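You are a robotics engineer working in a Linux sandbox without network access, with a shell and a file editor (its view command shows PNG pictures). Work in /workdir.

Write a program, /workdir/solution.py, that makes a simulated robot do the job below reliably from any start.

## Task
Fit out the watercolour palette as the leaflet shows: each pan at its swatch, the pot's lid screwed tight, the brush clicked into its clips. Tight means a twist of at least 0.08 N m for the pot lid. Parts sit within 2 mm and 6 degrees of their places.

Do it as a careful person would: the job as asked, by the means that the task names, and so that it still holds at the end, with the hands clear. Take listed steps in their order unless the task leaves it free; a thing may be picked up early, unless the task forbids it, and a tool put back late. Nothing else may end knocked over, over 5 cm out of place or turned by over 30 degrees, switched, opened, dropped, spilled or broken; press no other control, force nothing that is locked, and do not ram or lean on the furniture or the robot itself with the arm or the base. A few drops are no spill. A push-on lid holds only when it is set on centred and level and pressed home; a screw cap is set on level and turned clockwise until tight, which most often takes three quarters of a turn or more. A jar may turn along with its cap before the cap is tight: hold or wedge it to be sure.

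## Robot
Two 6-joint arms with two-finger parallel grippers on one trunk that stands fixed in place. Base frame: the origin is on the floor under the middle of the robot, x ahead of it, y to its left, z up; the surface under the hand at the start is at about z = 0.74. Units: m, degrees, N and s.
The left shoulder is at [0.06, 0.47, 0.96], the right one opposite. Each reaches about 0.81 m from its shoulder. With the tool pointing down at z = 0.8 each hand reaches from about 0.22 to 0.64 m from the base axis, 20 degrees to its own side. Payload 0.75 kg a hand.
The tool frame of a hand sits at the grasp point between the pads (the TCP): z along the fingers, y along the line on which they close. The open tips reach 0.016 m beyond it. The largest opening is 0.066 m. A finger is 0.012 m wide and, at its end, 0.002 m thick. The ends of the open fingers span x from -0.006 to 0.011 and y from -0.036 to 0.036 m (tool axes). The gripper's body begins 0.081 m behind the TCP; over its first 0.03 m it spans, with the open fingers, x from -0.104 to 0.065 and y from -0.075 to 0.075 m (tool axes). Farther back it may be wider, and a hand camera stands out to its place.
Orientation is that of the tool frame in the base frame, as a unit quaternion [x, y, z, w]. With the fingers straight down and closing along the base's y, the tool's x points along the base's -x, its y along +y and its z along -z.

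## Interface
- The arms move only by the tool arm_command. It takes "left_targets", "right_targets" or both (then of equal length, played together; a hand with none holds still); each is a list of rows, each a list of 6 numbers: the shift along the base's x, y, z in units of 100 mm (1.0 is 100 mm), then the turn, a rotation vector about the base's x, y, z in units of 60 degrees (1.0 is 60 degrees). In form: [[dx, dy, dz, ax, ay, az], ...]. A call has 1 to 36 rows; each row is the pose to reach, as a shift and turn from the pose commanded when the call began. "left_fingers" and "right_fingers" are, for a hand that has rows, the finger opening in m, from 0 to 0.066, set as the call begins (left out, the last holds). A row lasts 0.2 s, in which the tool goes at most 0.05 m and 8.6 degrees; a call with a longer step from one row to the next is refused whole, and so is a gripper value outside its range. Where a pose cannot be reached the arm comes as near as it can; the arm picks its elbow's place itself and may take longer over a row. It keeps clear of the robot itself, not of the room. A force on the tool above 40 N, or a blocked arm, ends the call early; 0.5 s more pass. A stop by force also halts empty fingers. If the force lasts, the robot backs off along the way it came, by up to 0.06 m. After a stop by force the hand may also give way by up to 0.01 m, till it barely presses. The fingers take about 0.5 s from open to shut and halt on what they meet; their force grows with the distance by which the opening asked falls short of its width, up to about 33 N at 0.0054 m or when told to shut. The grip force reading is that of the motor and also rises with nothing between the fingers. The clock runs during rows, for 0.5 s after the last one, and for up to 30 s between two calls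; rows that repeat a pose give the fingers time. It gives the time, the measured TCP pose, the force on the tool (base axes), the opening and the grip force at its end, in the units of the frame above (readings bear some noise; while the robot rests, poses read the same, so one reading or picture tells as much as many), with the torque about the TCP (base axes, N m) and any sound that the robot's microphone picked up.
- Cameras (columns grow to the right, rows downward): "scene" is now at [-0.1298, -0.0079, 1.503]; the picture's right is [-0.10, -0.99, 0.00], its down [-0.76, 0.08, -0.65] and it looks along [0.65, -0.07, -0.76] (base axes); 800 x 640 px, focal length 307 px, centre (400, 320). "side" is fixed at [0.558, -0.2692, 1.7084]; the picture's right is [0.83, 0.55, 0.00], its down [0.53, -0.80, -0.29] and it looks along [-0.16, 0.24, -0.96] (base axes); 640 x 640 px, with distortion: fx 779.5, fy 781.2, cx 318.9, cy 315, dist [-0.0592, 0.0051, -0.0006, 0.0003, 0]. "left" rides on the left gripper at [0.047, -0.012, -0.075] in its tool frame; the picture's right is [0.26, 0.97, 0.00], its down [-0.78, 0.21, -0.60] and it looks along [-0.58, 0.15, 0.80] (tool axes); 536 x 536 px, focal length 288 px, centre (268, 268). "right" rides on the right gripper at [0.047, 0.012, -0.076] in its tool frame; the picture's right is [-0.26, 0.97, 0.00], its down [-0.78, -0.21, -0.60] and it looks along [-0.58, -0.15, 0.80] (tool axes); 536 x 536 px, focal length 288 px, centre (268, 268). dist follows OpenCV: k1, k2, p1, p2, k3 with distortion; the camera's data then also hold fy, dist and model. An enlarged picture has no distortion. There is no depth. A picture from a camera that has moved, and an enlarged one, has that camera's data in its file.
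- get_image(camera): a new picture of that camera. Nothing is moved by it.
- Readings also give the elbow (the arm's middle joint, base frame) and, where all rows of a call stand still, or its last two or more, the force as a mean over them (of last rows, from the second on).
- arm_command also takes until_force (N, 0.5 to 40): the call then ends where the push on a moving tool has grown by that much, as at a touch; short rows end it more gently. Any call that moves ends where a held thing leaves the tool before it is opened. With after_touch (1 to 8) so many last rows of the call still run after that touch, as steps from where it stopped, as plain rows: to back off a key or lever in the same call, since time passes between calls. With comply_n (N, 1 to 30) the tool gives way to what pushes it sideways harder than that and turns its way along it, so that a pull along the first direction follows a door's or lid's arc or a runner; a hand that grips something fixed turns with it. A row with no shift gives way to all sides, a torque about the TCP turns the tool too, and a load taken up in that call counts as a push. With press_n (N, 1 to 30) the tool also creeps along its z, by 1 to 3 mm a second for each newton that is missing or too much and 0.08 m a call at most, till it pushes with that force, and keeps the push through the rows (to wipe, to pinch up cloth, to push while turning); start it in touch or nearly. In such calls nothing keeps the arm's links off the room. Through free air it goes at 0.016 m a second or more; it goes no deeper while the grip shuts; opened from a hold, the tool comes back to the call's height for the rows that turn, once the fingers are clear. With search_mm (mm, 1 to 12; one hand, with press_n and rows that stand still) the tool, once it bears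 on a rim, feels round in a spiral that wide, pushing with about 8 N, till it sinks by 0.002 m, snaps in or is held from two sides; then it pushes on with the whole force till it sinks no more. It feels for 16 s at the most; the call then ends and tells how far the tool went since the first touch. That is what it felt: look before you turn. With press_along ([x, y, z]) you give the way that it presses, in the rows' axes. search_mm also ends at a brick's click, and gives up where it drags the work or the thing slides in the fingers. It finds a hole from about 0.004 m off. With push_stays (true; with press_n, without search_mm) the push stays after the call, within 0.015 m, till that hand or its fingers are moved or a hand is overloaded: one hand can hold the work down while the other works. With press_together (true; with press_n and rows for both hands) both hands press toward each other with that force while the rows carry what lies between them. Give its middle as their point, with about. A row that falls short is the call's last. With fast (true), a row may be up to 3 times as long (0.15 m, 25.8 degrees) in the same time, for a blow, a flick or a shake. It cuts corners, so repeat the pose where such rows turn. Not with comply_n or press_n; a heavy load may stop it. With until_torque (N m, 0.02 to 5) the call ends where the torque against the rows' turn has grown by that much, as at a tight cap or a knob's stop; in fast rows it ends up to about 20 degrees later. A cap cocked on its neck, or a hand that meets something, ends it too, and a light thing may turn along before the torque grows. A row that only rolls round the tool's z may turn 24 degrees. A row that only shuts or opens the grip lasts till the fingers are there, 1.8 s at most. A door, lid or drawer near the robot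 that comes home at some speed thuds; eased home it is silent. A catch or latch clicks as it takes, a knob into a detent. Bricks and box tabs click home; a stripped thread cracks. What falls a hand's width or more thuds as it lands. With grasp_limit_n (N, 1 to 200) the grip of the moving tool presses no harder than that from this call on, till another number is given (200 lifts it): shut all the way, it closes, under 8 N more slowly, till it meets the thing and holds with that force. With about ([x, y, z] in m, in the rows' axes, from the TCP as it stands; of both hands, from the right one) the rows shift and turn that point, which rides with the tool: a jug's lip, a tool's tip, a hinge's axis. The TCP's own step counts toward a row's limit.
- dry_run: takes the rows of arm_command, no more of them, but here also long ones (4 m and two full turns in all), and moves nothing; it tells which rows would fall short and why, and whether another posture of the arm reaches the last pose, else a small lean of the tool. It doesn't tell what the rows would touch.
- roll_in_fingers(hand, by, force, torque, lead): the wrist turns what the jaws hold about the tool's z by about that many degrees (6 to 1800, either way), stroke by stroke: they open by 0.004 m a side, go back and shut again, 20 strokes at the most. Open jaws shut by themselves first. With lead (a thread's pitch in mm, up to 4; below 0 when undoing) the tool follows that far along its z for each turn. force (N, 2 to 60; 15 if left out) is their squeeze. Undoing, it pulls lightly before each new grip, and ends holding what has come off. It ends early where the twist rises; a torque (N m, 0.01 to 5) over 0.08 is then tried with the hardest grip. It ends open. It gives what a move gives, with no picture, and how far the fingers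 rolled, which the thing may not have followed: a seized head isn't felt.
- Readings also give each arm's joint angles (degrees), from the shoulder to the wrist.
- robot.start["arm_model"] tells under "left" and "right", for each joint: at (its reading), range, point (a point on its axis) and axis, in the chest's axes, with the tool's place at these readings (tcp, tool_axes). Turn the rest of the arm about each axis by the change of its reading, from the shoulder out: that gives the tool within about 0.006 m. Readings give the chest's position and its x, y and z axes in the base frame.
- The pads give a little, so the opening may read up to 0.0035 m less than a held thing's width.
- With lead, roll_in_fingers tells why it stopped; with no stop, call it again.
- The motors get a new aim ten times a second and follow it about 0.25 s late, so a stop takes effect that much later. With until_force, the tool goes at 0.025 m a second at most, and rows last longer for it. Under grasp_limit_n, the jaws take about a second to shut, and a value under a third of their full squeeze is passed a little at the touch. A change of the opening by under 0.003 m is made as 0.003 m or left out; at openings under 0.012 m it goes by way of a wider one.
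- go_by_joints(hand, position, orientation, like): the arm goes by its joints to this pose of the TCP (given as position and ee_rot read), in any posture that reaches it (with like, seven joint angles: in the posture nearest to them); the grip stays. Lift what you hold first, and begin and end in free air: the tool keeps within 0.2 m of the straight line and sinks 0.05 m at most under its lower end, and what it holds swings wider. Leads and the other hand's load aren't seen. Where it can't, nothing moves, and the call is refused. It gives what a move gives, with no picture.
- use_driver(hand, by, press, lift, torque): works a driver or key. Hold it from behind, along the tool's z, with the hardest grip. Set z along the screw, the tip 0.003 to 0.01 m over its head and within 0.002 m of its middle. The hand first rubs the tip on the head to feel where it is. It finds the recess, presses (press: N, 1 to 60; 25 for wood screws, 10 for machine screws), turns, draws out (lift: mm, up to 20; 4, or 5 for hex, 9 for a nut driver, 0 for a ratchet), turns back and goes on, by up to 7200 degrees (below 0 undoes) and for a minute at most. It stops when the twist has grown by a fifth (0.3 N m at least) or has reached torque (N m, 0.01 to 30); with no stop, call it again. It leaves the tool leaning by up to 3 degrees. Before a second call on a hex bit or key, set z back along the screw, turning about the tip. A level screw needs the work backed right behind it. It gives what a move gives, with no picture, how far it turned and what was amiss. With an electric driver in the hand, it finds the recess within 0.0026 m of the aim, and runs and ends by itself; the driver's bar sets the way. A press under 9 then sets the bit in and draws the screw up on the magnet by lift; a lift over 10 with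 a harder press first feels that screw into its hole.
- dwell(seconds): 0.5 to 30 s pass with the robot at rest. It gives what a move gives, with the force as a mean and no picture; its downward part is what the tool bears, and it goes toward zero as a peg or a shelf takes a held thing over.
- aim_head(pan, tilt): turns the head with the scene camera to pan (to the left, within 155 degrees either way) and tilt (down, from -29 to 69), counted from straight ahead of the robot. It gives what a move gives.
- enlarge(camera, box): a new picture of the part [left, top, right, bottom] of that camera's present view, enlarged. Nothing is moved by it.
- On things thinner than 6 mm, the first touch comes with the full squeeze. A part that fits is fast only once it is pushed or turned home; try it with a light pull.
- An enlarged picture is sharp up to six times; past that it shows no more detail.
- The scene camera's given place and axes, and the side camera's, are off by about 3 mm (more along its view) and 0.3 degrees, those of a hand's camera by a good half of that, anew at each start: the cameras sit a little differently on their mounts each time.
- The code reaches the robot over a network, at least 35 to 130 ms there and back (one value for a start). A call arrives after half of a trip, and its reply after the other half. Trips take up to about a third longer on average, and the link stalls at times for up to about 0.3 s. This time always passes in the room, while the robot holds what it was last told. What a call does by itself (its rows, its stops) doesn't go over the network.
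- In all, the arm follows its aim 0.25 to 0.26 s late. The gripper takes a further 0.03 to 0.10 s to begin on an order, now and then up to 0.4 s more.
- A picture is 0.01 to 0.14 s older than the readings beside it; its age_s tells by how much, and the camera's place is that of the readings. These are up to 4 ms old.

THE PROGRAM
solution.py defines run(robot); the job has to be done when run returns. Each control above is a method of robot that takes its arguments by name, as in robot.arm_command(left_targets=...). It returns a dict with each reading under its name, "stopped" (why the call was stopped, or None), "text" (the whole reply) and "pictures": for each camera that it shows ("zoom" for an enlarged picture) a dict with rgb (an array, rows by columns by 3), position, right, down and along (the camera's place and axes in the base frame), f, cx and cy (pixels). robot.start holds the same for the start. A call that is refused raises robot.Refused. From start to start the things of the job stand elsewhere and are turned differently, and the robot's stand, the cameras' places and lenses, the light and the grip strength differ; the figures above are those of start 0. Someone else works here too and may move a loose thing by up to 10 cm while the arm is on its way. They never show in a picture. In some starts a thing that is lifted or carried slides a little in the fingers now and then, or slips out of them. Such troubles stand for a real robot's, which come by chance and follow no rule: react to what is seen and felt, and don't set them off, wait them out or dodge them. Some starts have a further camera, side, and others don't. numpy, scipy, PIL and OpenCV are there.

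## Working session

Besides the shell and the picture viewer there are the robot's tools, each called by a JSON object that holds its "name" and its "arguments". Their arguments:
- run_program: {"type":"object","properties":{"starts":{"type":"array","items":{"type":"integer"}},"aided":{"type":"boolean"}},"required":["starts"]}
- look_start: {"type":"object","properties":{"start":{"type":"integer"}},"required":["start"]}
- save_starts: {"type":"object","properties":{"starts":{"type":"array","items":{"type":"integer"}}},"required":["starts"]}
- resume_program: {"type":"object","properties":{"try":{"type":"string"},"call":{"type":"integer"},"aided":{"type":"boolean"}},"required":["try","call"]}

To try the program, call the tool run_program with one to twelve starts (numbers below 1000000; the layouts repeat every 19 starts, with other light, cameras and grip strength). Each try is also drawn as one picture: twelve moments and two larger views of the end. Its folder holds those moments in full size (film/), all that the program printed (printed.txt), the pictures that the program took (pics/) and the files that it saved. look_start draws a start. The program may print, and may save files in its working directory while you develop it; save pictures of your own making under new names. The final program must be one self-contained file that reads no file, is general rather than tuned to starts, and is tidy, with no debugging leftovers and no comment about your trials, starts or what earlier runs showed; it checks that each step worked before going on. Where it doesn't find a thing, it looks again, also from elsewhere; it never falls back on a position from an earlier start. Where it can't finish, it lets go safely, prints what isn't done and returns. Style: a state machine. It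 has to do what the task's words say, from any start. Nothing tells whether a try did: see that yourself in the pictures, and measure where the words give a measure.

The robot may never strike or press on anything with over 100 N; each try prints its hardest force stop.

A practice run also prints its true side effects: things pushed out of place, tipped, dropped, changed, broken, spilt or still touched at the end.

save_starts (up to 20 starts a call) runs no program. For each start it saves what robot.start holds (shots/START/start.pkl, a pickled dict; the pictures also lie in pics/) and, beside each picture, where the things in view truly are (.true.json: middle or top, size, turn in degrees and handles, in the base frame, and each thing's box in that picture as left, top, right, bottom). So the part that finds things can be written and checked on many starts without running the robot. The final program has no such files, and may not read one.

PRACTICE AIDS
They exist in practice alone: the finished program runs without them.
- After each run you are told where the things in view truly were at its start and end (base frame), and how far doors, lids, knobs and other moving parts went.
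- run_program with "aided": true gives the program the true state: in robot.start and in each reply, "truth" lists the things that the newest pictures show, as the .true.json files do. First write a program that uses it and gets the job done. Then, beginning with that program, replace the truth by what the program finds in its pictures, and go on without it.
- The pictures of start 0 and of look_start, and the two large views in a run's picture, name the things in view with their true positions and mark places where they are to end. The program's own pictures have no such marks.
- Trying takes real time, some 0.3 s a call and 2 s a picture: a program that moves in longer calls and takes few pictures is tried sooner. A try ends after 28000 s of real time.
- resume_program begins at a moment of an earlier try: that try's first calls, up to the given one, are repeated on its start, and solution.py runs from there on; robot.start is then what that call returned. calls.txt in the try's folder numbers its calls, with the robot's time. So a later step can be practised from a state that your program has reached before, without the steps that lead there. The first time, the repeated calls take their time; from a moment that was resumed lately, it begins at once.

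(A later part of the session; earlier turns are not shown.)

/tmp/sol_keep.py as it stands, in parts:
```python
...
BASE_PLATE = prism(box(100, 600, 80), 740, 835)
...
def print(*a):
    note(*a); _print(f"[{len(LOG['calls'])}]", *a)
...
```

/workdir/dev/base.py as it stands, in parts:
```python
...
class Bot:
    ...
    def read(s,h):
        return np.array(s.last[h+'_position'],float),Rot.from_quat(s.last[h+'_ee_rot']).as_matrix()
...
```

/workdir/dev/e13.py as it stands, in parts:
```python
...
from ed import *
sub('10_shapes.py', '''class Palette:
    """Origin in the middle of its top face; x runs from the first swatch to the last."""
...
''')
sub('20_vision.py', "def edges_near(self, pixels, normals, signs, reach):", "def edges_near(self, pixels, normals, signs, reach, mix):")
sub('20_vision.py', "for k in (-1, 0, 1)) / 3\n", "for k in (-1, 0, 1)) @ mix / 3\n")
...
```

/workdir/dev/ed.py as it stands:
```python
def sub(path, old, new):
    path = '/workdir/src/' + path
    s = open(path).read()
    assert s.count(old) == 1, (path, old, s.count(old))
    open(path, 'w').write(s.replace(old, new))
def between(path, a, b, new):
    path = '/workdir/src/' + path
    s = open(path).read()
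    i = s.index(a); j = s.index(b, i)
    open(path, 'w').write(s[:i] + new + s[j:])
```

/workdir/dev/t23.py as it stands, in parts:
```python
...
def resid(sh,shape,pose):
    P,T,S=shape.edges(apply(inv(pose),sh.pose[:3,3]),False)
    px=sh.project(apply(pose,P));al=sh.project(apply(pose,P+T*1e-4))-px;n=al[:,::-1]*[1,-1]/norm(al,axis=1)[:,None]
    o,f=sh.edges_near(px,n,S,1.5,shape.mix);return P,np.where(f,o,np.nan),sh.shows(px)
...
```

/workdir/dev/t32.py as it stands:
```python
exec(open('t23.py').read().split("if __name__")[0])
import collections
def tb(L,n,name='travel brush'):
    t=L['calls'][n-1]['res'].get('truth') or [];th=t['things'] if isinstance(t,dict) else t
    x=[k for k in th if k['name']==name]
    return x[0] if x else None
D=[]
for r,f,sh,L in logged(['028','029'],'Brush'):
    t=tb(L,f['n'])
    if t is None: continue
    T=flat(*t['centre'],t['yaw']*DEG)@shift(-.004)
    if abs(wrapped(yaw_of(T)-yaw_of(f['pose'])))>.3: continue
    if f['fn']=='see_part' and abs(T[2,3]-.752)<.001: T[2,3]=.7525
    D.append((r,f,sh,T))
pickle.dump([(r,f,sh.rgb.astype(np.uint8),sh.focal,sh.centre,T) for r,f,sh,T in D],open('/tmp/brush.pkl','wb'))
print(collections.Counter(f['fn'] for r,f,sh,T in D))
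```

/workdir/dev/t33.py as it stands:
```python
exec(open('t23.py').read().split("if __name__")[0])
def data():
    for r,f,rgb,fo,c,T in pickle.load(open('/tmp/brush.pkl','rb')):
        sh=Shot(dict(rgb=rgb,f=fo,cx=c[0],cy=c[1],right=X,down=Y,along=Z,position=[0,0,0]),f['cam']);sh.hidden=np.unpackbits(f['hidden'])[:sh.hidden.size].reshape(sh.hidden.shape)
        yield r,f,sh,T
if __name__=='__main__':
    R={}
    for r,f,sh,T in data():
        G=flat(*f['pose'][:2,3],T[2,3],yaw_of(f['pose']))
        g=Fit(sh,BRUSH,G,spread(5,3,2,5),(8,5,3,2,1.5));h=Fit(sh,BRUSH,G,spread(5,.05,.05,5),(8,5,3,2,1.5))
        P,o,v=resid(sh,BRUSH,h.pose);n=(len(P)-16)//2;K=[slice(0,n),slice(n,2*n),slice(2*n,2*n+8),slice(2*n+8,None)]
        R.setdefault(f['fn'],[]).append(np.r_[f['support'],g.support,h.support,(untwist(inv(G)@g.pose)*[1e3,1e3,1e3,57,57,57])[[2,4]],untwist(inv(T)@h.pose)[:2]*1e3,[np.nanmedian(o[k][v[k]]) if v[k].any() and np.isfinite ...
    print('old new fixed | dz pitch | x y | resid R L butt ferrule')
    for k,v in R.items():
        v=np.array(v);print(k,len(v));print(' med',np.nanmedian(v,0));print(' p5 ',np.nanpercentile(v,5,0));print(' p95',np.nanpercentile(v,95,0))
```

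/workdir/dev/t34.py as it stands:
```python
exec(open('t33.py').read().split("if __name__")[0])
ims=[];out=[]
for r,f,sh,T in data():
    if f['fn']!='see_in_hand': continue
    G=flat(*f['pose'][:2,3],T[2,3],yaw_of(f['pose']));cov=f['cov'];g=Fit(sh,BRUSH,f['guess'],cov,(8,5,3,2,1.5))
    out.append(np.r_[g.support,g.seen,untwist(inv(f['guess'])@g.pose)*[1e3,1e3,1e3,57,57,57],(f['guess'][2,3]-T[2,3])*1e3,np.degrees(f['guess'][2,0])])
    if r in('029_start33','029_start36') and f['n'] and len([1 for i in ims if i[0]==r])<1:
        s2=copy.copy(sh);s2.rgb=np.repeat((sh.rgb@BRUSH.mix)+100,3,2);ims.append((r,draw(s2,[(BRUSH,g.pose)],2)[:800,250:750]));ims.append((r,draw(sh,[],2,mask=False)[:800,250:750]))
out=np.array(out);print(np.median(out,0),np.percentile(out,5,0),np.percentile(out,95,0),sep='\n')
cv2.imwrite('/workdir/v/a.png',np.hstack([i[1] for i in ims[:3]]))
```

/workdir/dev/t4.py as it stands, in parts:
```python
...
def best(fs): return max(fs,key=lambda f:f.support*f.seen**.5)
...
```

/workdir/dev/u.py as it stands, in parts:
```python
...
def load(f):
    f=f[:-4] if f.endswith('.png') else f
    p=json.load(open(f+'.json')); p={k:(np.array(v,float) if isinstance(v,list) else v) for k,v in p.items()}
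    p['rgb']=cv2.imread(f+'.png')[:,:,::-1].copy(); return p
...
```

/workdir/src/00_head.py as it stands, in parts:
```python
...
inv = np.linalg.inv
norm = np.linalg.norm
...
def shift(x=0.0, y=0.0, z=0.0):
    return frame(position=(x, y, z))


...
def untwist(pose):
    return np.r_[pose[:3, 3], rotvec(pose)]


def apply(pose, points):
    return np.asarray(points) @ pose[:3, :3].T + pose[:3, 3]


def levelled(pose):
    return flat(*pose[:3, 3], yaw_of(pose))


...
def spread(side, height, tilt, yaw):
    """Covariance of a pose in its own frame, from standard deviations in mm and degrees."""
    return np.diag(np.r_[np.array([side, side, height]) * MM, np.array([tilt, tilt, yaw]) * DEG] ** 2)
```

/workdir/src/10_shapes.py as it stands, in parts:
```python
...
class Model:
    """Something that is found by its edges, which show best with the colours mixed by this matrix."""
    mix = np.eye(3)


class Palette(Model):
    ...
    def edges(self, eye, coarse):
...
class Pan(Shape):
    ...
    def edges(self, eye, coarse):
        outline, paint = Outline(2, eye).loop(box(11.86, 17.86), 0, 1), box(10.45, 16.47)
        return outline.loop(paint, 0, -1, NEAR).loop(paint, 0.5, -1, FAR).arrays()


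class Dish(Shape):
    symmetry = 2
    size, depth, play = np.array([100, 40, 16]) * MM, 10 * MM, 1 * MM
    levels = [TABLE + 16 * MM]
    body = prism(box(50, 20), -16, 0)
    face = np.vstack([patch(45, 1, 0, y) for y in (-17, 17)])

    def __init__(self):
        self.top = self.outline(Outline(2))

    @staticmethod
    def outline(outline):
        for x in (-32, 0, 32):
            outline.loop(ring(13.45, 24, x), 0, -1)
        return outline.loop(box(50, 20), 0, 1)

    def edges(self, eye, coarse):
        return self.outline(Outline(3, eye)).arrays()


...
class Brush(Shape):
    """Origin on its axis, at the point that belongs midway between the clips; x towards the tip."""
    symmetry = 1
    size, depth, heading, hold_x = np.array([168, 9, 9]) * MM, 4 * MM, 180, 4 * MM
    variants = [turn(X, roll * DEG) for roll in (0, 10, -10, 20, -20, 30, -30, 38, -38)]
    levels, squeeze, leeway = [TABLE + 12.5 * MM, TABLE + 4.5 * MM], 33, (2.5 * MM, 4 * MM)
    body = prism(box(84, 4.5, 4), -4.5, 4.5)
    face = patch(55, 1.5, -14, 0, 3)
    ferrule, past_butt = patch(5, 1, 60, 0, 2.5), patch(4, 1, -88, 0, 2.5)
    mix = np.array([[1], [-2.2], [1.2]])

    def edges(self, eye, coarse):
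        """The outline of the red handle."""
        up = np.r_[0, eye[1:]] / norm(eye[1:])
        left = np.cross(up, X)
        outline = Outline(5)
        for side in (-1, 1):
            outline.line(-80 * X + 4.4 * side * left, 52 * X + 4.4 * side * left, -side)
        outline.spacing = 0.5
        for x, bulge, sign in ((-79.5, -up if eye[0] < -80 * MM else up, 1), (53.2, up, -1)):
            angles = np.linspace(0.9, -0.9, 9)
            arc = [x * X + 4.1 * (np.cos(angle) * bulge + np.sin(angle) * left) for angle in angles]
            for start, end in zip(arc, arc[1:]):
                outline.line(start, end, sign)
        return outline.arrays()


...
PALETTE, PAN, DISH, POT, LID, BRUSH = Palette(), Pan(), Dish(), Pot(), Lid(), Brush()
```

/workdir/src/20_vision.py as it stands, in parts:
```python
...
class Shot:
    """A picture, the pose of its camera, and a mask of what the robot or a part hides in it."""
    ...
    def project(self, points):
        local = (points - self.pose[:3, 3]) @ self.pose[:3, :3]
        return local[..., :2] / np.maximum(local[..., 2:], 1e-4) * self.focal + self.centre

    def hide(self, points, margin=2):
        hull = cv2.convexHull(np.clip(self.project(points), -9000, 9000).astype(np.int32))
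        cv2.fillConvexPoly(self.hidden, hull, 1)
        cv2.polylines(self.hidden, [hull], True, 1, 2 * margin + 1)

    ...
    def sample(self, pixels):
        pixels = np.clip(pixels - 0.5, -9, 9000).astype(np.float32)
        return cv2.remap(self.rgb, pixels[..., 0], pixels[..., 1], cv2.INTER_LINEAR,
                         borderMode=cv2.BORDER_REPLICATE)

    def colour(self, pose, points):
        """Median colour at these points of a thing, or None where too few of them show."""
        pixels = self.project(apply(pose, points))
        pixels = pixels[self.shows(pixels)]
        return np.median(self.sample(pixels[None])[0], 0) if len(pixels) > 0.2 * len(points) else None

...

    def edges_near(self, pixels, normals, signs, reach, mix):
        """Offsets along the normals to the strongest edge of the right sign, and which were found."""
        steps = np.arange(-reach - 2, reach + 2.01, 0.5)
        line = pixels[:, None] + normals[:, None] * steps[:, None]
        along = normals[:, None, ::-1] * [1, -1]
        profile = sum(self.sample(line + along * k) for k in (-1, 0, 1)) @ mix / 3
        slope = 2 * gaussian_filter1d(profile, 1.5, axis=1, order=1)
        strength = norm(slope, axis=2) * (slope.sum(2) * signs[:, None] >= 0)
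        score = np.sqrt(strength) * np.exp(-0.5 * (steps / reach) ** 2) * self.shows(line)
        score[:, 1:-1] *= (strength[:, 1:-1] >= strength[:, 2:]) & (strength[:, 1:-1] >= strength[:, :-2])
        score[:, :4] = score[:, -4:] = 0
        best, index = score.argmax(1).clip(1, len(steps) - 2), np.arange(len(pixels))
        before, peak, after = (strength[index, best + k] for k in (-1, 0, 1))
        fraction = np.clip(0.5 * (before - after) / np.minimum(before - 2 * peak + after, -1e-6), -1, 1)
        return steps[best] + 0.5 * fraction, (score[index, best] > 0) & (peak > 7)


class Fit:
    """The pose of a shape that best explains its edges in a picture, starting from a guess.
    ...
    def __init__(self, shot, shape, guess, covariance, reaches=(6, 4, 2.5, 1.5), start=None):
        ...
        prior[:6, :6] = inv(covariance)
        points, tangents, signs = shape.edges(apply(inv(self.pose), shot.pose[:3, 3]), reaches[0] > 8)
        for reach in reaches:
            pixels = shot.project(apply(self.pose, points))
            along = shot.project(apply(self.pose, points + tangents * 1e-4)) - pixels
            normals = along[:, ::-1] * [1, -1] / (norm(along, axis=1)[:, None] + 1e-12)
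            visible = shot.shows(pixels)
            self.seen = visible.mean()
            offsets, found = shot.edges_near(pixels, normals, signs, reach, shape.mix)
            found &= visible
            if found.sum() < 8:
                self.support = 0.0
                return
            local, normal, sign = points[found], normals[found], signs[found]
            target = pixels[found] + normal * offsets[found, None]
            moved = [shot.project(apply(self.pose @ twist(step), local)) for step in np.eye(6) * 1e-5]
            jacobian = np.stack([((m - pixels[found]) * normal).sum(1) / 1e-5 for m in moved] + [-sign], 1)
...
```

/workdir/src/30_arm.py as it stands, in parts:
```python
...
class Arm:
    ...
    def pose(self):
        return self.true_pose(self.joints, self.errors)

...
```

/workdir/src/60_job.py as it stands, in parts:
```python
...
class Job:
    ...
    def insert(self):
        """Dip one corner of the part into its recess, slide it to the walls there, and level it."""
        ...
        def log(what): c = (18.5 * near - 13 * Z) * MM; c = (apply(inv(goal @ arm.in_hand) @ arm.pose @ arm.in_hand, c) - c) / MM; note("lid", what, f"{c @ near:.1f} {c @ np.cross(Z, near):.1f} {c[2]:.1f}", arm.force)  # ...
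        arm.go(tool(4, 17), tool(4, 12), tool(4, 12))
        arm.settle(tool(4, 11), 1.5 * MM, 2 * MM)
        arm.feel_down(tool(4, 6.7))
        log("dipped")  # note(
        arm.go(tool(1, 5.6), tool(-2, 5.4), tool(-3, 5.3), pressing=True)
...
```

View /workdir/v/a.png

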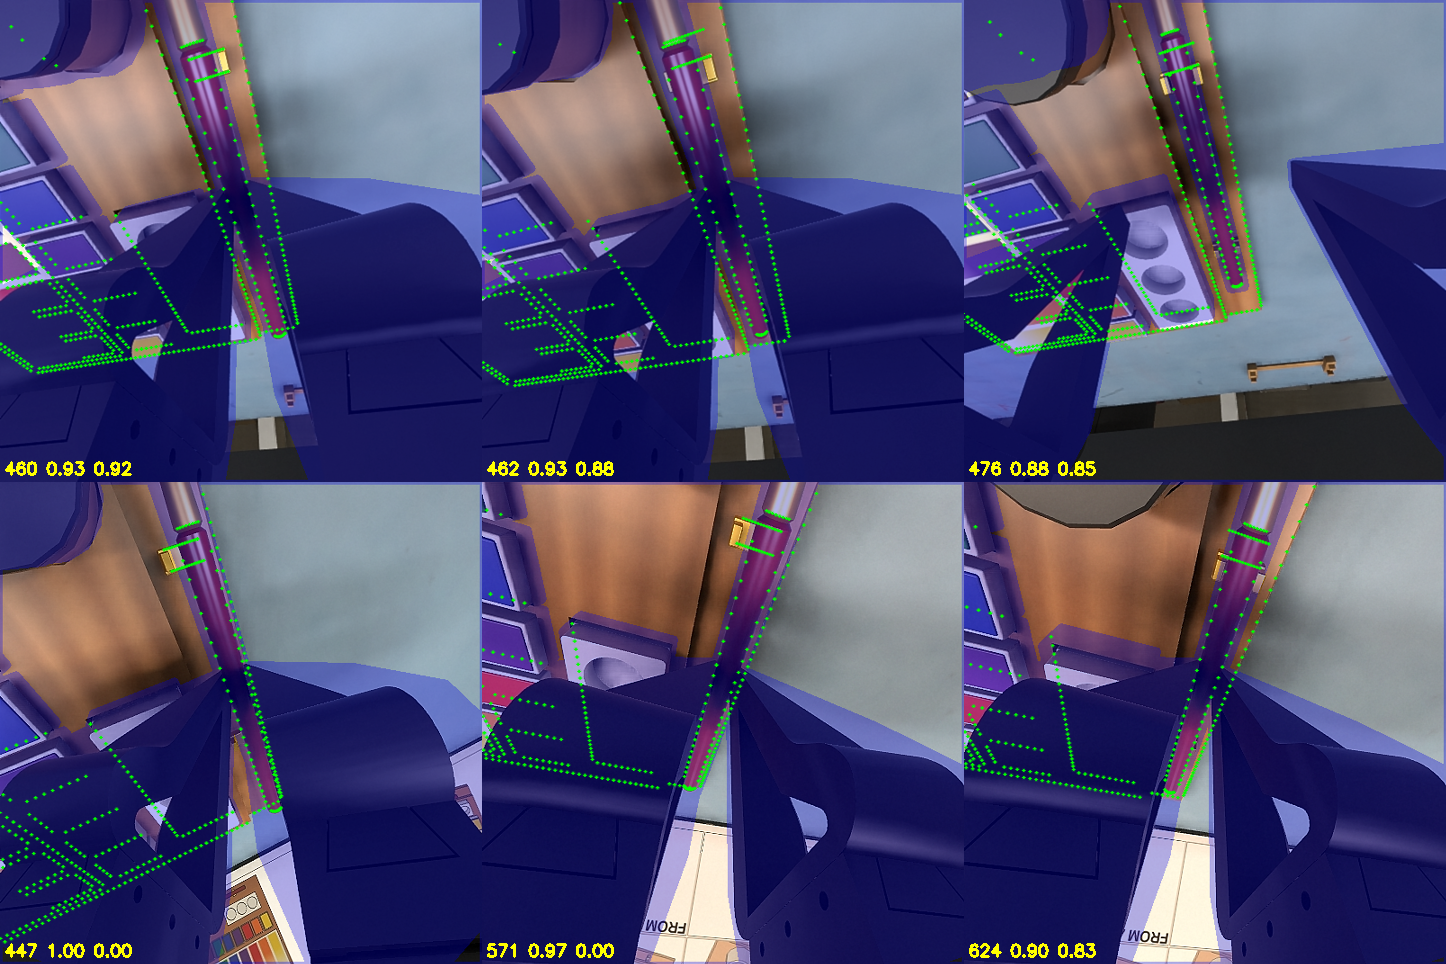

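```bash
cd /workdir/dev && sed -i '1s/.*/from t23 import */' t33.py t32.py && sed -i '1s/.*/from t33 import */' t34.py && python3 t34.py
```

```text
[ 0.83  0.42 -0.06  0.09  0.01 -0.   -0.26  0.05 -1.4  -0.07]
[ 0.68  0.33 -0.59 -0.2  -0.21 -0.   -0.84 -0.28 -5.79 -1.13]
[1.   0.59 0.07 0.42 0.19 0.01 0.35 0.52 1.44 0.52]
```

View /workdir/v/a.png

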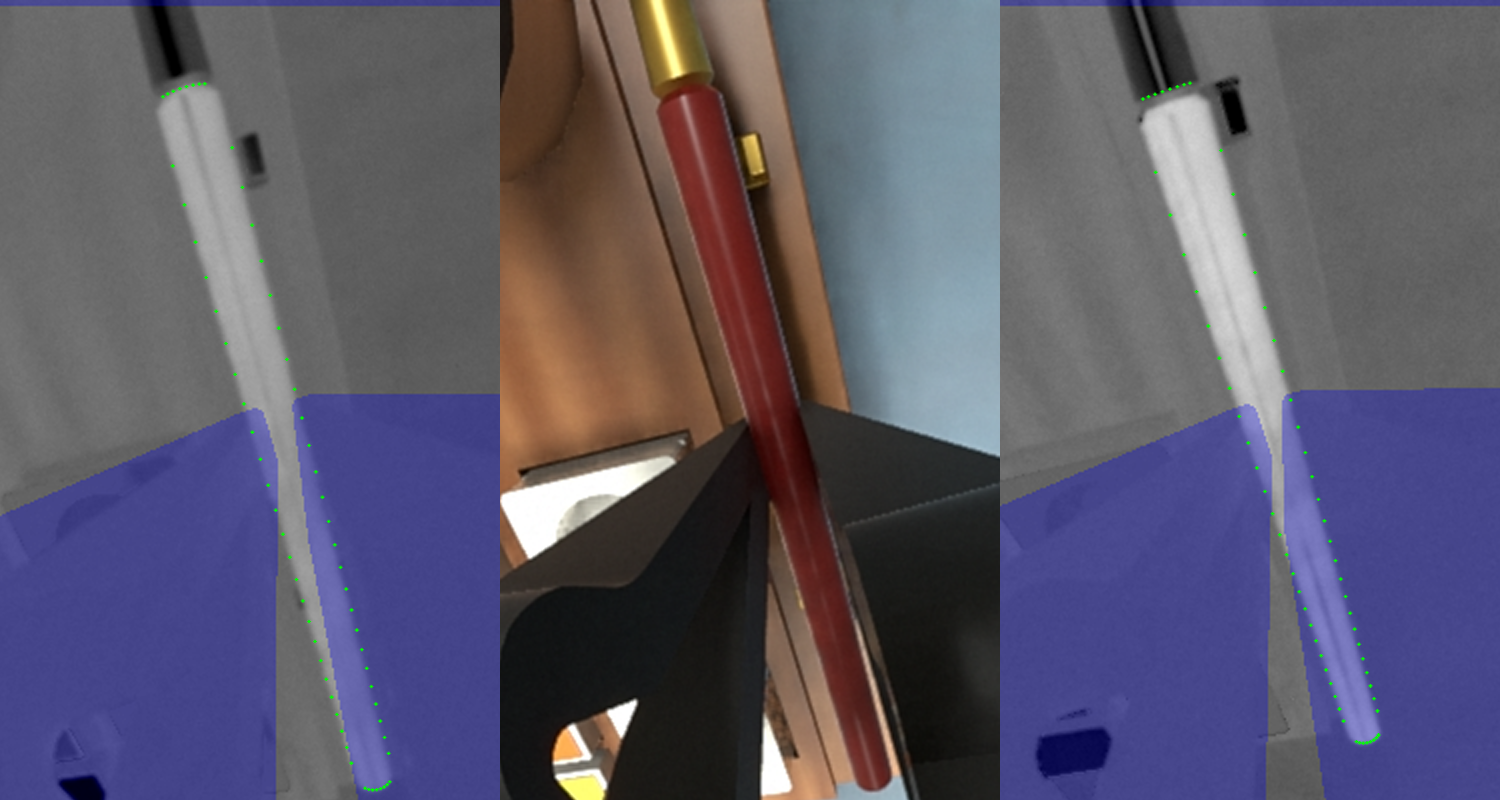

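```bash
cd /workdir && cat > dev/e14.py <<'E'
import sys; sys.path.insert(0,'/workdir/dev')
from ed import *
sub('10_shapes.py', '''    """Something that is found by its edges, which show best with the colours mixed by this matrix."""
    mix = np.eye(3)
''', '''    """Something that is found by its edges."""

    @staticmethod
    def tone(colours):
        """The channels in which its edges show best."""
        return colours
''')
sub('10_shapes.py', '''    mix = np.array([[1], [-2.2], [1.2]])
''', '''
    @staticmethod
    def tone(colours):
        """Redness: wood, brass, shadows and the table all come out near zero."""
        return np.maximum(colours @ [[1], [-2.2], [1.2]], 0)
''')
sub('10_shapes.py', "(53.2, up, -1)", "(52, up, -1)")
sub('20_vision.py', "signs, reach, mix):", "signs, reach, tone):")
sub('20_vision.py', "profile = sum(self.sample(line + along * k) for k in (-1, 0, 1)) @ mix / 3\n", "profile = tone(sum(self.sample(line + along * k) for k in (-1, 0, 1)) / 3)\n")
sub('20_vision.py', "reach, shape.mix)", "reach, shape.tone)")
E
python3 dev/e14.py; cd dev; sed -i 's/shape.mix/shape.tone/' t23.py; cat > t35.py <<'E'
from t23 import *
def head_shots(r):
    zs=sorted(glob.glob(r+'/pics/*zoom.png'),key=lambda f:int(os.path.basename(f).split('_')[0]))
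    def one(k):
        a,b=load(zs[2*k]),load(zs[2*k+1]);a['rgb']=np.hstack([a['rgb'],b['rgb']]);sh=Shot(a);sh.hide(BASE_PLATE);return sh
    return len(zs)//2,one
if __name__=='__main__':
  for r in sorted(glob.glob('/workdir/runs/029*')+glob.glob('/workdir/runs/025*')):
    if 'fitted out' not in open(r+'/notes.txt').read() and 'start26' not in r: continue
    L=pickle.load(open(r+'/log.pkl','rb'));n,one=head_shots(r);sh=one(n-1 if 'start26' not in r else 2)
    g=[f for f in L['fits'] if f['shape']=='Palette' and f['support']>.8 and f['n']<(350 if 'start26' in r else 9999)][-1]['pose']
    pal=Fit(sh,PALETTE,levelled(g),spread(3,1,.5,4),(8,5,3,2,1.5,1.5));T=pal.pose@shift(0,-.096,.0028)
    f=Fit(sh,BRUSH,T,spread(2,1,.5,2),(5,3,2,1.5))
    P,o,v=resid(sh,BRUSH,T@shift(0,*untwist(inv(T)@f.pose)[1:3]));m=(len(P)-16)//2
    sc=norm(np.diff(sh.project(apply(T,[[0,0,0],[.001,0,0]])),axis=0))
    red=lambda p:(lambda c:(c@[1,-2.2,1.2])/c[0] if c is not None else np.nan)(sh.colour(f.pose,p))
    print(os.path.basename(r),f"{pal.support:.2f} {f.support:.2f}",untwist(inv(T)@f.pose)[:3]*1e3,f"butt {np.nanmedian(o[2*m:2*m+8])/sc:.2f} end {np.nanmedian(o[2*m+8:])/sc:.2f} px/mm {sc:.1f} face {red(BRUSH.face):.2f} fer {red(BRUSH.ferrule):.2f} past {red(BRUSH.past_butt):.2f}")
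E
python3 t35.py 2>&1 | grep -v -i "warn\|return f"; python3 t33.py; python3 t34.py
```

```text
  print(os.path.basename(r),f"{pal.support:.2f} {f.support:.2f}",untwist(inv(T)@f.pose)[:3]*1e3,f"butt {np.nanmedian(o[2*m:2*m+8])/sc:.2f} end {np.nanmedian(o[2*m+8:])/sc:.2f} px/mm {sc:.1f} face {red(BRUSH.face):.2f} fer {red(BRUSH.ferrule):.2f} past {red(BRUSH.past_butt):.2f}")
025_start19 0.88 0.95 [-0.47  0.45  1.3 ] butt -0.18 end -0.66 px/mm 1.5 face 0.62 fer -0.35 past 0.11
025_start27 0.82 0.92 [-1.05 -1.26  0.35] butt -0.29 end -1.05 px/mm 1.3 face 0.62 fer 0.06 past 0.05
029_start22 0.90 0.95 [-0.28  0.39  1.2 ] butt -0.14 end -0.53 px/mm 1.5 face 0.57 fer -0.25 past 0.07
029_start23 0.87 0.95 [-0.18  1.13  0.27] butt 0.30 end -0.64 px/mm 1.4 face 0.62 fer -0.38 past 0.06
029_start26 0.87 0.92 [-0.05  0.43  1.38] butt -0.13 end -0.20 px/mm 1.5 face 0.58 fer -0.42 past 0.07
029_start29 0.87 1.00 [0.08 1.18 0.16] butt 0.51 end -0.34 px/mm 1.5 face 0.61 fer -0.29 past 0.10
029_start31 0.89 0.98 [-0.45  0.35  1.44] butt -0.30 end -0.61 px/mm 1.6 face 0.59 fer -0.27 past 0.13
029_start33 0.90 0.92 [-0.16  0.46  1.33] butt -0.38 end -0.37 px/mm 1.5 face 0.58 fer -0.39 past 0.06
029_start34 0.90 0.97 [-0.45  0.48  1.33] butt -0.12 end -0.75 px/mm 1.5 face 0.56 fer -0.39 past 0.02
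029_start36 0.87 0.98 [-0.4   0.41  1.28] butt -0.10 end -0.64 px/mm 1.5 face 0.58 fer -0.25 past 0.05
029_start37 0.88 0.98 [-0.21  0.7   0.99] butt 0.17 end -0.56 px/mm 1.5 face 0.58 fer -0.33 past 0.02
029_start49 0.82 0.86 [ 0.11 -0.5   0.01] butt nan end -0.34 px/mm 1.1 face 0.65 fer -0.29 past 0.11
old new fixed | dz pitch | x y | resid R L butt ferrule
see_part 67
 med [ 0.89  1.    0.88  0.23  0.31 -0.67  2.24  0.39 -0.4  -0.49 -0.24]
 p5  [ 0.79  0.79  0.79 -0.95  0.02 -2.84 -5.15  0.15 -0.59 -1.52 -0.49]
 p95 [ 1.    1.    1.    1.13  1.04  3.59  3.65  0.57 -0.18  0.88 -0.07]
see_in_hand 73
 med [ 0.96  0.83  0.82 -1.37  0.47 -1.54  1.73  0.23 -0.17 -1.11 -0.12]
 p5  [ 0.83  0.68  0.67 -3.22 -0.92 -3.84 -6.9  -0.12 -0.55 -1.67 -0.48]
 p95 [ 1.    1.    1.   -0.38  1.44  4.1   4.45  0.75  0.17 -0.1   0.19]
confirm_seat 20
 med [ 0.9   0.94  0.9   0.11  0.4  -0.82  2.72  0.49 -0.52 -0.06 -0.4 ]
 p5  [ 0.79  0.91  0.82 -1.18 -0.14 -2.83 -4.75  0.36 -0.91 -1.2  -0.62]
 p95 [ 0.97  0.99  0.94  0.88  1.    4.    4.49  0.97 -0.39  0.94 -0.19]Traceback (most recent call last):
  File "/workdir/dev/t34.py", line 8, in <module>
    s2=copy.copy(sh);s2.rgb=np.repeat((sh.rgb@BRUSH.mix)+100,3,2);ims.append((r,draw(s2,[(BRUSH,g.pose)],2)[:800,250:750]));ims.append((r,draw(sh,[],2,mask=False)[:800,250:750]))
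                                              ^^^^^^^^^
AttributeError: 'Brush' object has no attribute 'mix'
```

```bash
cd /workdir && wc -l src/*.py && cat src/00_head.py src/10_shapes.py
```

```text
   81 src/00_head.py
  249 src/10_shapes.py
  205 src/20_vision.py
  303 src/30_arm.py
  166 src/40_bench.py
   99 src/50_plan.py
  523 src/60_job.py
 1626 total
"""Fit out the watercolour palette: pans, mixing dish, pot, lid and brush, in the leaflet's order.

The head camera finds the things. Each hand camera then measures a part against the fingers and
against its place by fitting edge models to the picture, which also calibrates that arm.
Poses are 4x4 matrices in metres; shapes are written down in millimetres.
"""
import copy
import enum
import functools
import itertools

import cv2
import numpy as np
from scipy.ndimage import gaussian_filter1d, maximum_filter
from scipy.optimize import linear_sum_assignment
from scipy.spatial.transform import Rotation

MM = 0.001
DEG = np.pi / 180
X, Y, Z = np.eye(3)
inv = np.linalg.inv
norm = np.linalg.norm


# ---------------------------------------------------------------- poses

def rot(vector):
    return cv2.Rodrigues(np.asarray(vector, float))[0]


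def rotvec(matrix):
    return Rotation.from_matrix(matrix[:3, :3]).as_rotvec()


def frame(rotation=np.eye(3), position=(0, 0, 0)):
    pose = np.eye(4)
    pose[:3, :3], pose[:3, 3] = rotation, position
    return pose


def shift(x=0.0, y=0.0, z=0.0):
    return frame(position=(x, y, z))


def turn(axis, angle):
    return frame(rot(np.asarray(axis) * angle))


def flat(x, y, z, yaw):
    return frame(rot(Z * yaw), (x, y, z))


def twist(vector):
    return frame(rot(vector[3:]), vector[:3])


def untwist(pose):
    return np.r_[pose[:3, 3], rotvec(pose)]


def apply(pose, points):
    return np.asarray(points) @ pose[:3, :3].T + pose[:3, 3]


def levelled(pose):
    return flat(*pose[:3, 3], yaw_of(pose))


def yaw_of(pose):
    return np.arctan2(pose[1, 0], pose[0, 0])


def tilt_of(pose):
    return np.arccos(np.clip(pose[2, 2], -1, 1))


def spread(side, height, tilt, yaw):
    """Covariance of a pose in its own frame, from standard deviations in mm and degrees."""
    return np.diag(np.r_[np.array([side, side, height]) * MM, np.array([tilt, tilt, yaw]) * DEG] ** 2)


# ---------------------------------------------------------------- the things

TABLE = 0.740
PALETTE_TOP = 0.754


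def box(half_x, half_y, x=0.0, y=0.0):
    return np.array([[-1, -1], [1, -1], [1, 1], [-1, 1]]) * [half_x, half_y] + [x, y]


def ring(radius, corners=32, x=0.0, y=0.0):
    angles = np.arange(corners) * 2 * np.pi / corners
    return np.stack([np.cos(angles), np.sin(angles)], 1) * radius + [x, y]


def prism(corners, bottom, top):
    return np.vstack([np.c_[corners, np.full(len(corners), z)] for z in (bottom, top)]) * MM


def patch(half_x, half_y, x=0.0, y=0.0, z=0.0):
    grid = itertools.product(np.linspace(-half_x, half_x, 7), np.linspace(-half_y, half_y, 7), [0])
    return (np.array(list(grid)) + [x, y, z]) * MM


class Outline:
    """Points along edges. Sign 1: brighter on the left of the way, as seen; -1: darker; 0: either."""

    def __init__(self, spacing, eye=(0, 0, 1)):
        self.spacing, self.eye, self.rows = spacing, np.array(eye) / MM, []

    def line(self, start, end, sign):
        start, end = np.array(start, float), np.array(end, float)
        length = norm(end - start)
        count = max(1, int(length / self.spacing - 0.5))
        offsets = (np.arange(count) - (count - 1) / 2) * self.spacing
        way = (end - start) / length
        self.rows.append(np.c_[((start + end) / 2 + offsets[:, None] * way) * MM,
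                               np.tile(np.r_[way, sign], (count, 1))])
        return self

    def loop(self, corners, z, sign, facing=(-1, 1)):
        """The sides of an anticlockwise polygon whose outsides face the eye by a cosine in this range."""
        for start, end in zip(corners, np.roll(corners, -1, 0)):
            view = self.eye - np.r_[(start + end) / 2, z]
            outward = np.array([end[1] - start[1], start[0] - end[0], 0])
            if facing[0] <= view @ outward / (norm(view) * norm(outward)) <= facing[1]:
                self.line((*start, z), (*end, z), sign)
        return self

    def arrays(self):
        rows = np.vstack(self.rows)
        return rows[:, :3], rows[:, 3:6], rows[:, 6]


NEAR, FAR = (0, 1), (-1, 0)


class Model:
    """Something that is found by its edges."""

    @staticmethod
    def tone(colours):
        """The channels in which its edges show best."""
        return colours


class Palette(Model):
    """Origin in the middle of its top face; x runs from the first swatch to the last."""
    symmetry = 1
    columns = (np.arange(8) - 3.5) * 28
    body = prism(box(120, 110), -14, 0)
    shelf, insert = prism(box(120, 110), -14, -5), prism(box(120, 96, 0, 14), -14, 0)
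    recesses = [box(12.4, 18.4, x, -2) for x in columns] + [box(51, 21, -50, -54), ring(22.2, 12, 75, -58)]
    swatches = [patch(8, 10, x, 43) for x in columns]
    face = np.vstack([patch(0.5, 20, x + 14, 60) for x in columns[:-1]])

    def __init__(self):
        self.top = self.printed(Outline(3))
        for recess in self.recesses:
            self.top.loop(recess, 0, 0)

    def printed(self, outline):
        outline.loop(box(114.1, 40.1, 0, 63.95), 0.4, 1)
        for x in self.columns:
            corners = np.c_[box(11.35, 15, x, 43.75), np.full(4, 0.4)]
            for k in (3, 0, 1):
                outline.line(corners[k], corners[(k + 1) % 4], -1)
        outline.line((120, -82, 0), (120, 110, 0), 0).line((120, 110, 0), (-120, 110, 0), 0)
        return outline.line((-120, 110, 0), (-120, -82, 0), 0).line((-120, -109.6, -5.3), (120, -109.6, -5.3), 0)

    def edges(self, eye, coarse):
        outline = self.printed(Outline(4, eye))
        if not coarse:
            for recess in self.recesses:
                outline.loop(recess, 0, -1, (-1, -0.15))
            for x in (-120, 120):
                outline.line((x, -110, -5), (x, -82, -5), 0)
            if eye[1] + 82 * MM < -0.2 * eye[2]:
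                outline.line((-120, -82, 0), (120, -82, 0), 1)
            outline.spacing = 1
            for x in (-45, 45):
                if norm(eye[:2] / MM - [x, -96]) < 0.3 * eye[2] / MM:
                    outline.line((x + 3.5, -104, -4.5), (x + 3.5, -89, -4.5), 1)
                    outline.line((x - 3.5, -89, -4.5), (x - 3.5, -104, -4.5), 1)
        return outline.arrays()


class Shape(Model):
    """A part, with its origin in the middle of its top face.

    It is held across its y, at hold_x, with the fingertips so deep below its origin. variants are the
    turns after which it is the same as before, and levels the heights at which it may lie. leeway is
    how far from its seat, sideways and in height, it may be measured and still count as seated.
    """
    heading, hold_x, squeeze = 0, 0.0, 15
    leeway = (1.8 * MM, 2 * MM)
    leans = (0, 10, -10, 20, -20, 27, -27, 33, -33, 38)

    @property
    def variants(self):
        count = self.symmetry or 24
        return [turn(Z, k * 2 * np.pi / count) for k in range(count)]


class Pan(Shape):
    symmetry = 2
    size, depth, play = np.array([24, 36, 13.5]) * MM, 8 * MM, 0.4 * MM
    levels = [TABLE + 13.5 * MM]
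    body = prism(box(12, 18), -13.5, 0.5)
    face = patch(7, 13)
    top = Outline(1.5).loop(box(12, 18), 0, 1).loop(box(10.5, 16.5), 0, -1)

    def edges(self, eye, coarse):
        outline, paint = Outline(2, eye).loop(box(11.86, 17.86), 0, 1), box(10.45, 16.47)
        return outline.loop(paint, 0, -1, NEAR).loop(paint, 0.5, -1, FAR).arrays()


class Dish(Shape):
    symmetry = 2
    size, depth, play = np.array([100, 40, 16]) * MM, 10 * MM, 1 * MM
    levels = [TABLE + 16 * MM]
    body = prism(box(50, 20), -16, 0)
    face = np.vstack([patch(45, 1, 0, y) for y in (-17, 17)])

    def __init__(self):
        self.top = self.outline(Outline(2))

    @staticmethod
    def outline(outline):
        for x in (-32, 0, 32):
            outline.loop(ring(13.45, 24, x), 0, -1)
        return outline.loop(box(50, 20), 0, 1)

    def edges(self, eye, coarse):
        return self.outline(Outline(3, eye)).arrays()


class Pot(Shape):
    symmetry = 0
    size, depth, play = np.array([41.2, 41.2, 39]) * MM, 24 * MM, 0.8 * MM
    levels = [TABLE + 39 * MM]
    body = np.vstack([prism(ring(20.6, 16), -39, -11), prism(ring(17.6, 16), -11, 0)])
    face = prism(ring(16.5), 0, 0)
    top = Outline(1.5).loop(ring(17.6, 48), 0, 0).loop(ring(15.4, 48), 0, 0)

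    def edges(self, eye, coarse):
        outline = Outline(3, eye).loop(ring(17.6), 0, 0).loop(ring(15.4), 0, 0)
        return outline.loop(ring(20.6), -11, 0, (0.05, 1)).loop(ring(17.6), -9.5, 0, (0.2, 1)).arrays()


class Lid(Shape):
    symmetry = 0
    size, depth, leans = np.array([43, 43, 13]) * MM, 9 * MM, (0,)
    levels, squeeze, leeway = [TABLE + 13 * MM], 33, (2.5 * MM, 1.5 * MM)
    body = prism(ring(21.5, 16), -13, 0)
    face = patch(12, 12)
    top = Outline(1.5).loop(ring(21, 48), 0, 0)

    def edges(self, eye, coarse):
        outline = Outline(3, eye).loop(ring(21.4), -0.7, -1, FAR).loop(ring(21.4), -12.6, -1, (0.1, 1))
        return outline.loop(ring(20.5), 0, 1, (0.1, 1)).arrays()


class Brush(Shape):
    """Origin on its axis, at the point that belongs midway between the clips; x towards the tip."""
    symmetry = 1
    size, depth, heading, hold_x = np.array([168, 9, 9]) * MM, 4 * MM, 180, 4 * MM
    variants = [turn(X, roll * DEG) for roll in (0, 10, -10, 20, -20, 30, -30, 38, -38)]
    levels, squeeze, leeway = [TABLE + 12.5 * MM, TABLE + 4.5 * MM], 33, (2.5 * MM, 4 * MM)
    body = prism(box(84, 4.5, 4), -4.5, 4.5)
    face = patch(55, 1.5, -14, 0, 3)
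    ferrule, past_butt = patch(5, 1, 60, 0, 2.5), patch(4, 1, -88, 0, 2.5)

    @staticmethod
    def tone(colours):
        """Redness: wood, brass, shadows and the table all come out near zero."""
        return np.maximum(colours @ [[1], [-2.2], [1.2]], 0)

    def edges(self, eye, coarse):
        """The outline of the red handle."""
        up = np.r_[0, eye[1:]] / norm(eye[1:])
        left = np.cross(up, X)
        outline = Outline(5)
        for side in (-1, 1):
            outline.line(-80 * X + 4.4 * side * left, 52 * X + 4.4 * side * left, -side)
        outline.spacing = 0.5
        for x, bulge, sign in ((-79.5, -up if eye[0] < -80 * MM else up, 1), (52, up, -1)):
            angles = np.linspace(0.9, -0.9, 9)
            arc = [x * X + 4.1 * (np.cos(angle) * bulge + np.sin(angle) * left) for angle in angles]
            for start, end in zip(arc, arc[1:]):
                outline.line(start, end, sign)
        return outline.arrays()


class Fingers(Model):
    """The gripper in its tool frame."""
    tip = 16 * MM
    pad = 3.8 * MM

    @staticmethod
    def finger(side, gap):
        sections = [(16, -1, 8.7, 0, 2.5), (-30, -17, 23, 4, 26), (-50, -22, 29, 5, 30), (-66, -17, 27, 6, 30)]
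        return np.array([(x, side * (gap / MM / 2 + y), z) for z, *span in sections
                         for x in span[:2] for y in span[2:]]) * MM

    @staticmethod
    @functools.cache
    def hull(gap):
        """Points on the outside of the fingertips, and of the rest of the hand."""
        ends = np.stack([Fingers.finger(side, gap).reshape(4, 4, 3) for side in (-1, 1)], 1).reshape(4, 8, 3)
        tips = np.linspace(ends[0], ends[1], 16)[:8].reshape(-1, 4, 3)
        rest = np.vstack([ends[1:].reshape(-1, 3), prism(box(30, 75), -110, -81), prism(box(18, 30, 47), -100, -66),
                          prism(box(22, 22, -82), -135, -92), prism(ring(45, 8), -220, -160)])
        return np.vstack([*tips, *(tips[:, :2] + tips[:, 2:]) / 2]), rest

    @staticmethod
    def edges(eye, coarse):
        outline = Outline(1.5)
        for side in (-1, 1):
            corners = [(-10, 35.5, -9), (-1, 33, 16), (8.66, 33, 16), (8.66, 36.05, 16), (12.8, 44.2, -4)]
            corners = np.array(corners) * [1, side, 1]
            for k in (0, 1, 3):
                outline.line(corners[k], corners[k + 1], side)
        return outline.arrays()


PALETTE, PAN, DISH, POT, LID, BRUSH = Palette(), Pan(), Dish(), Pot(), Lid(), Brush()
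```

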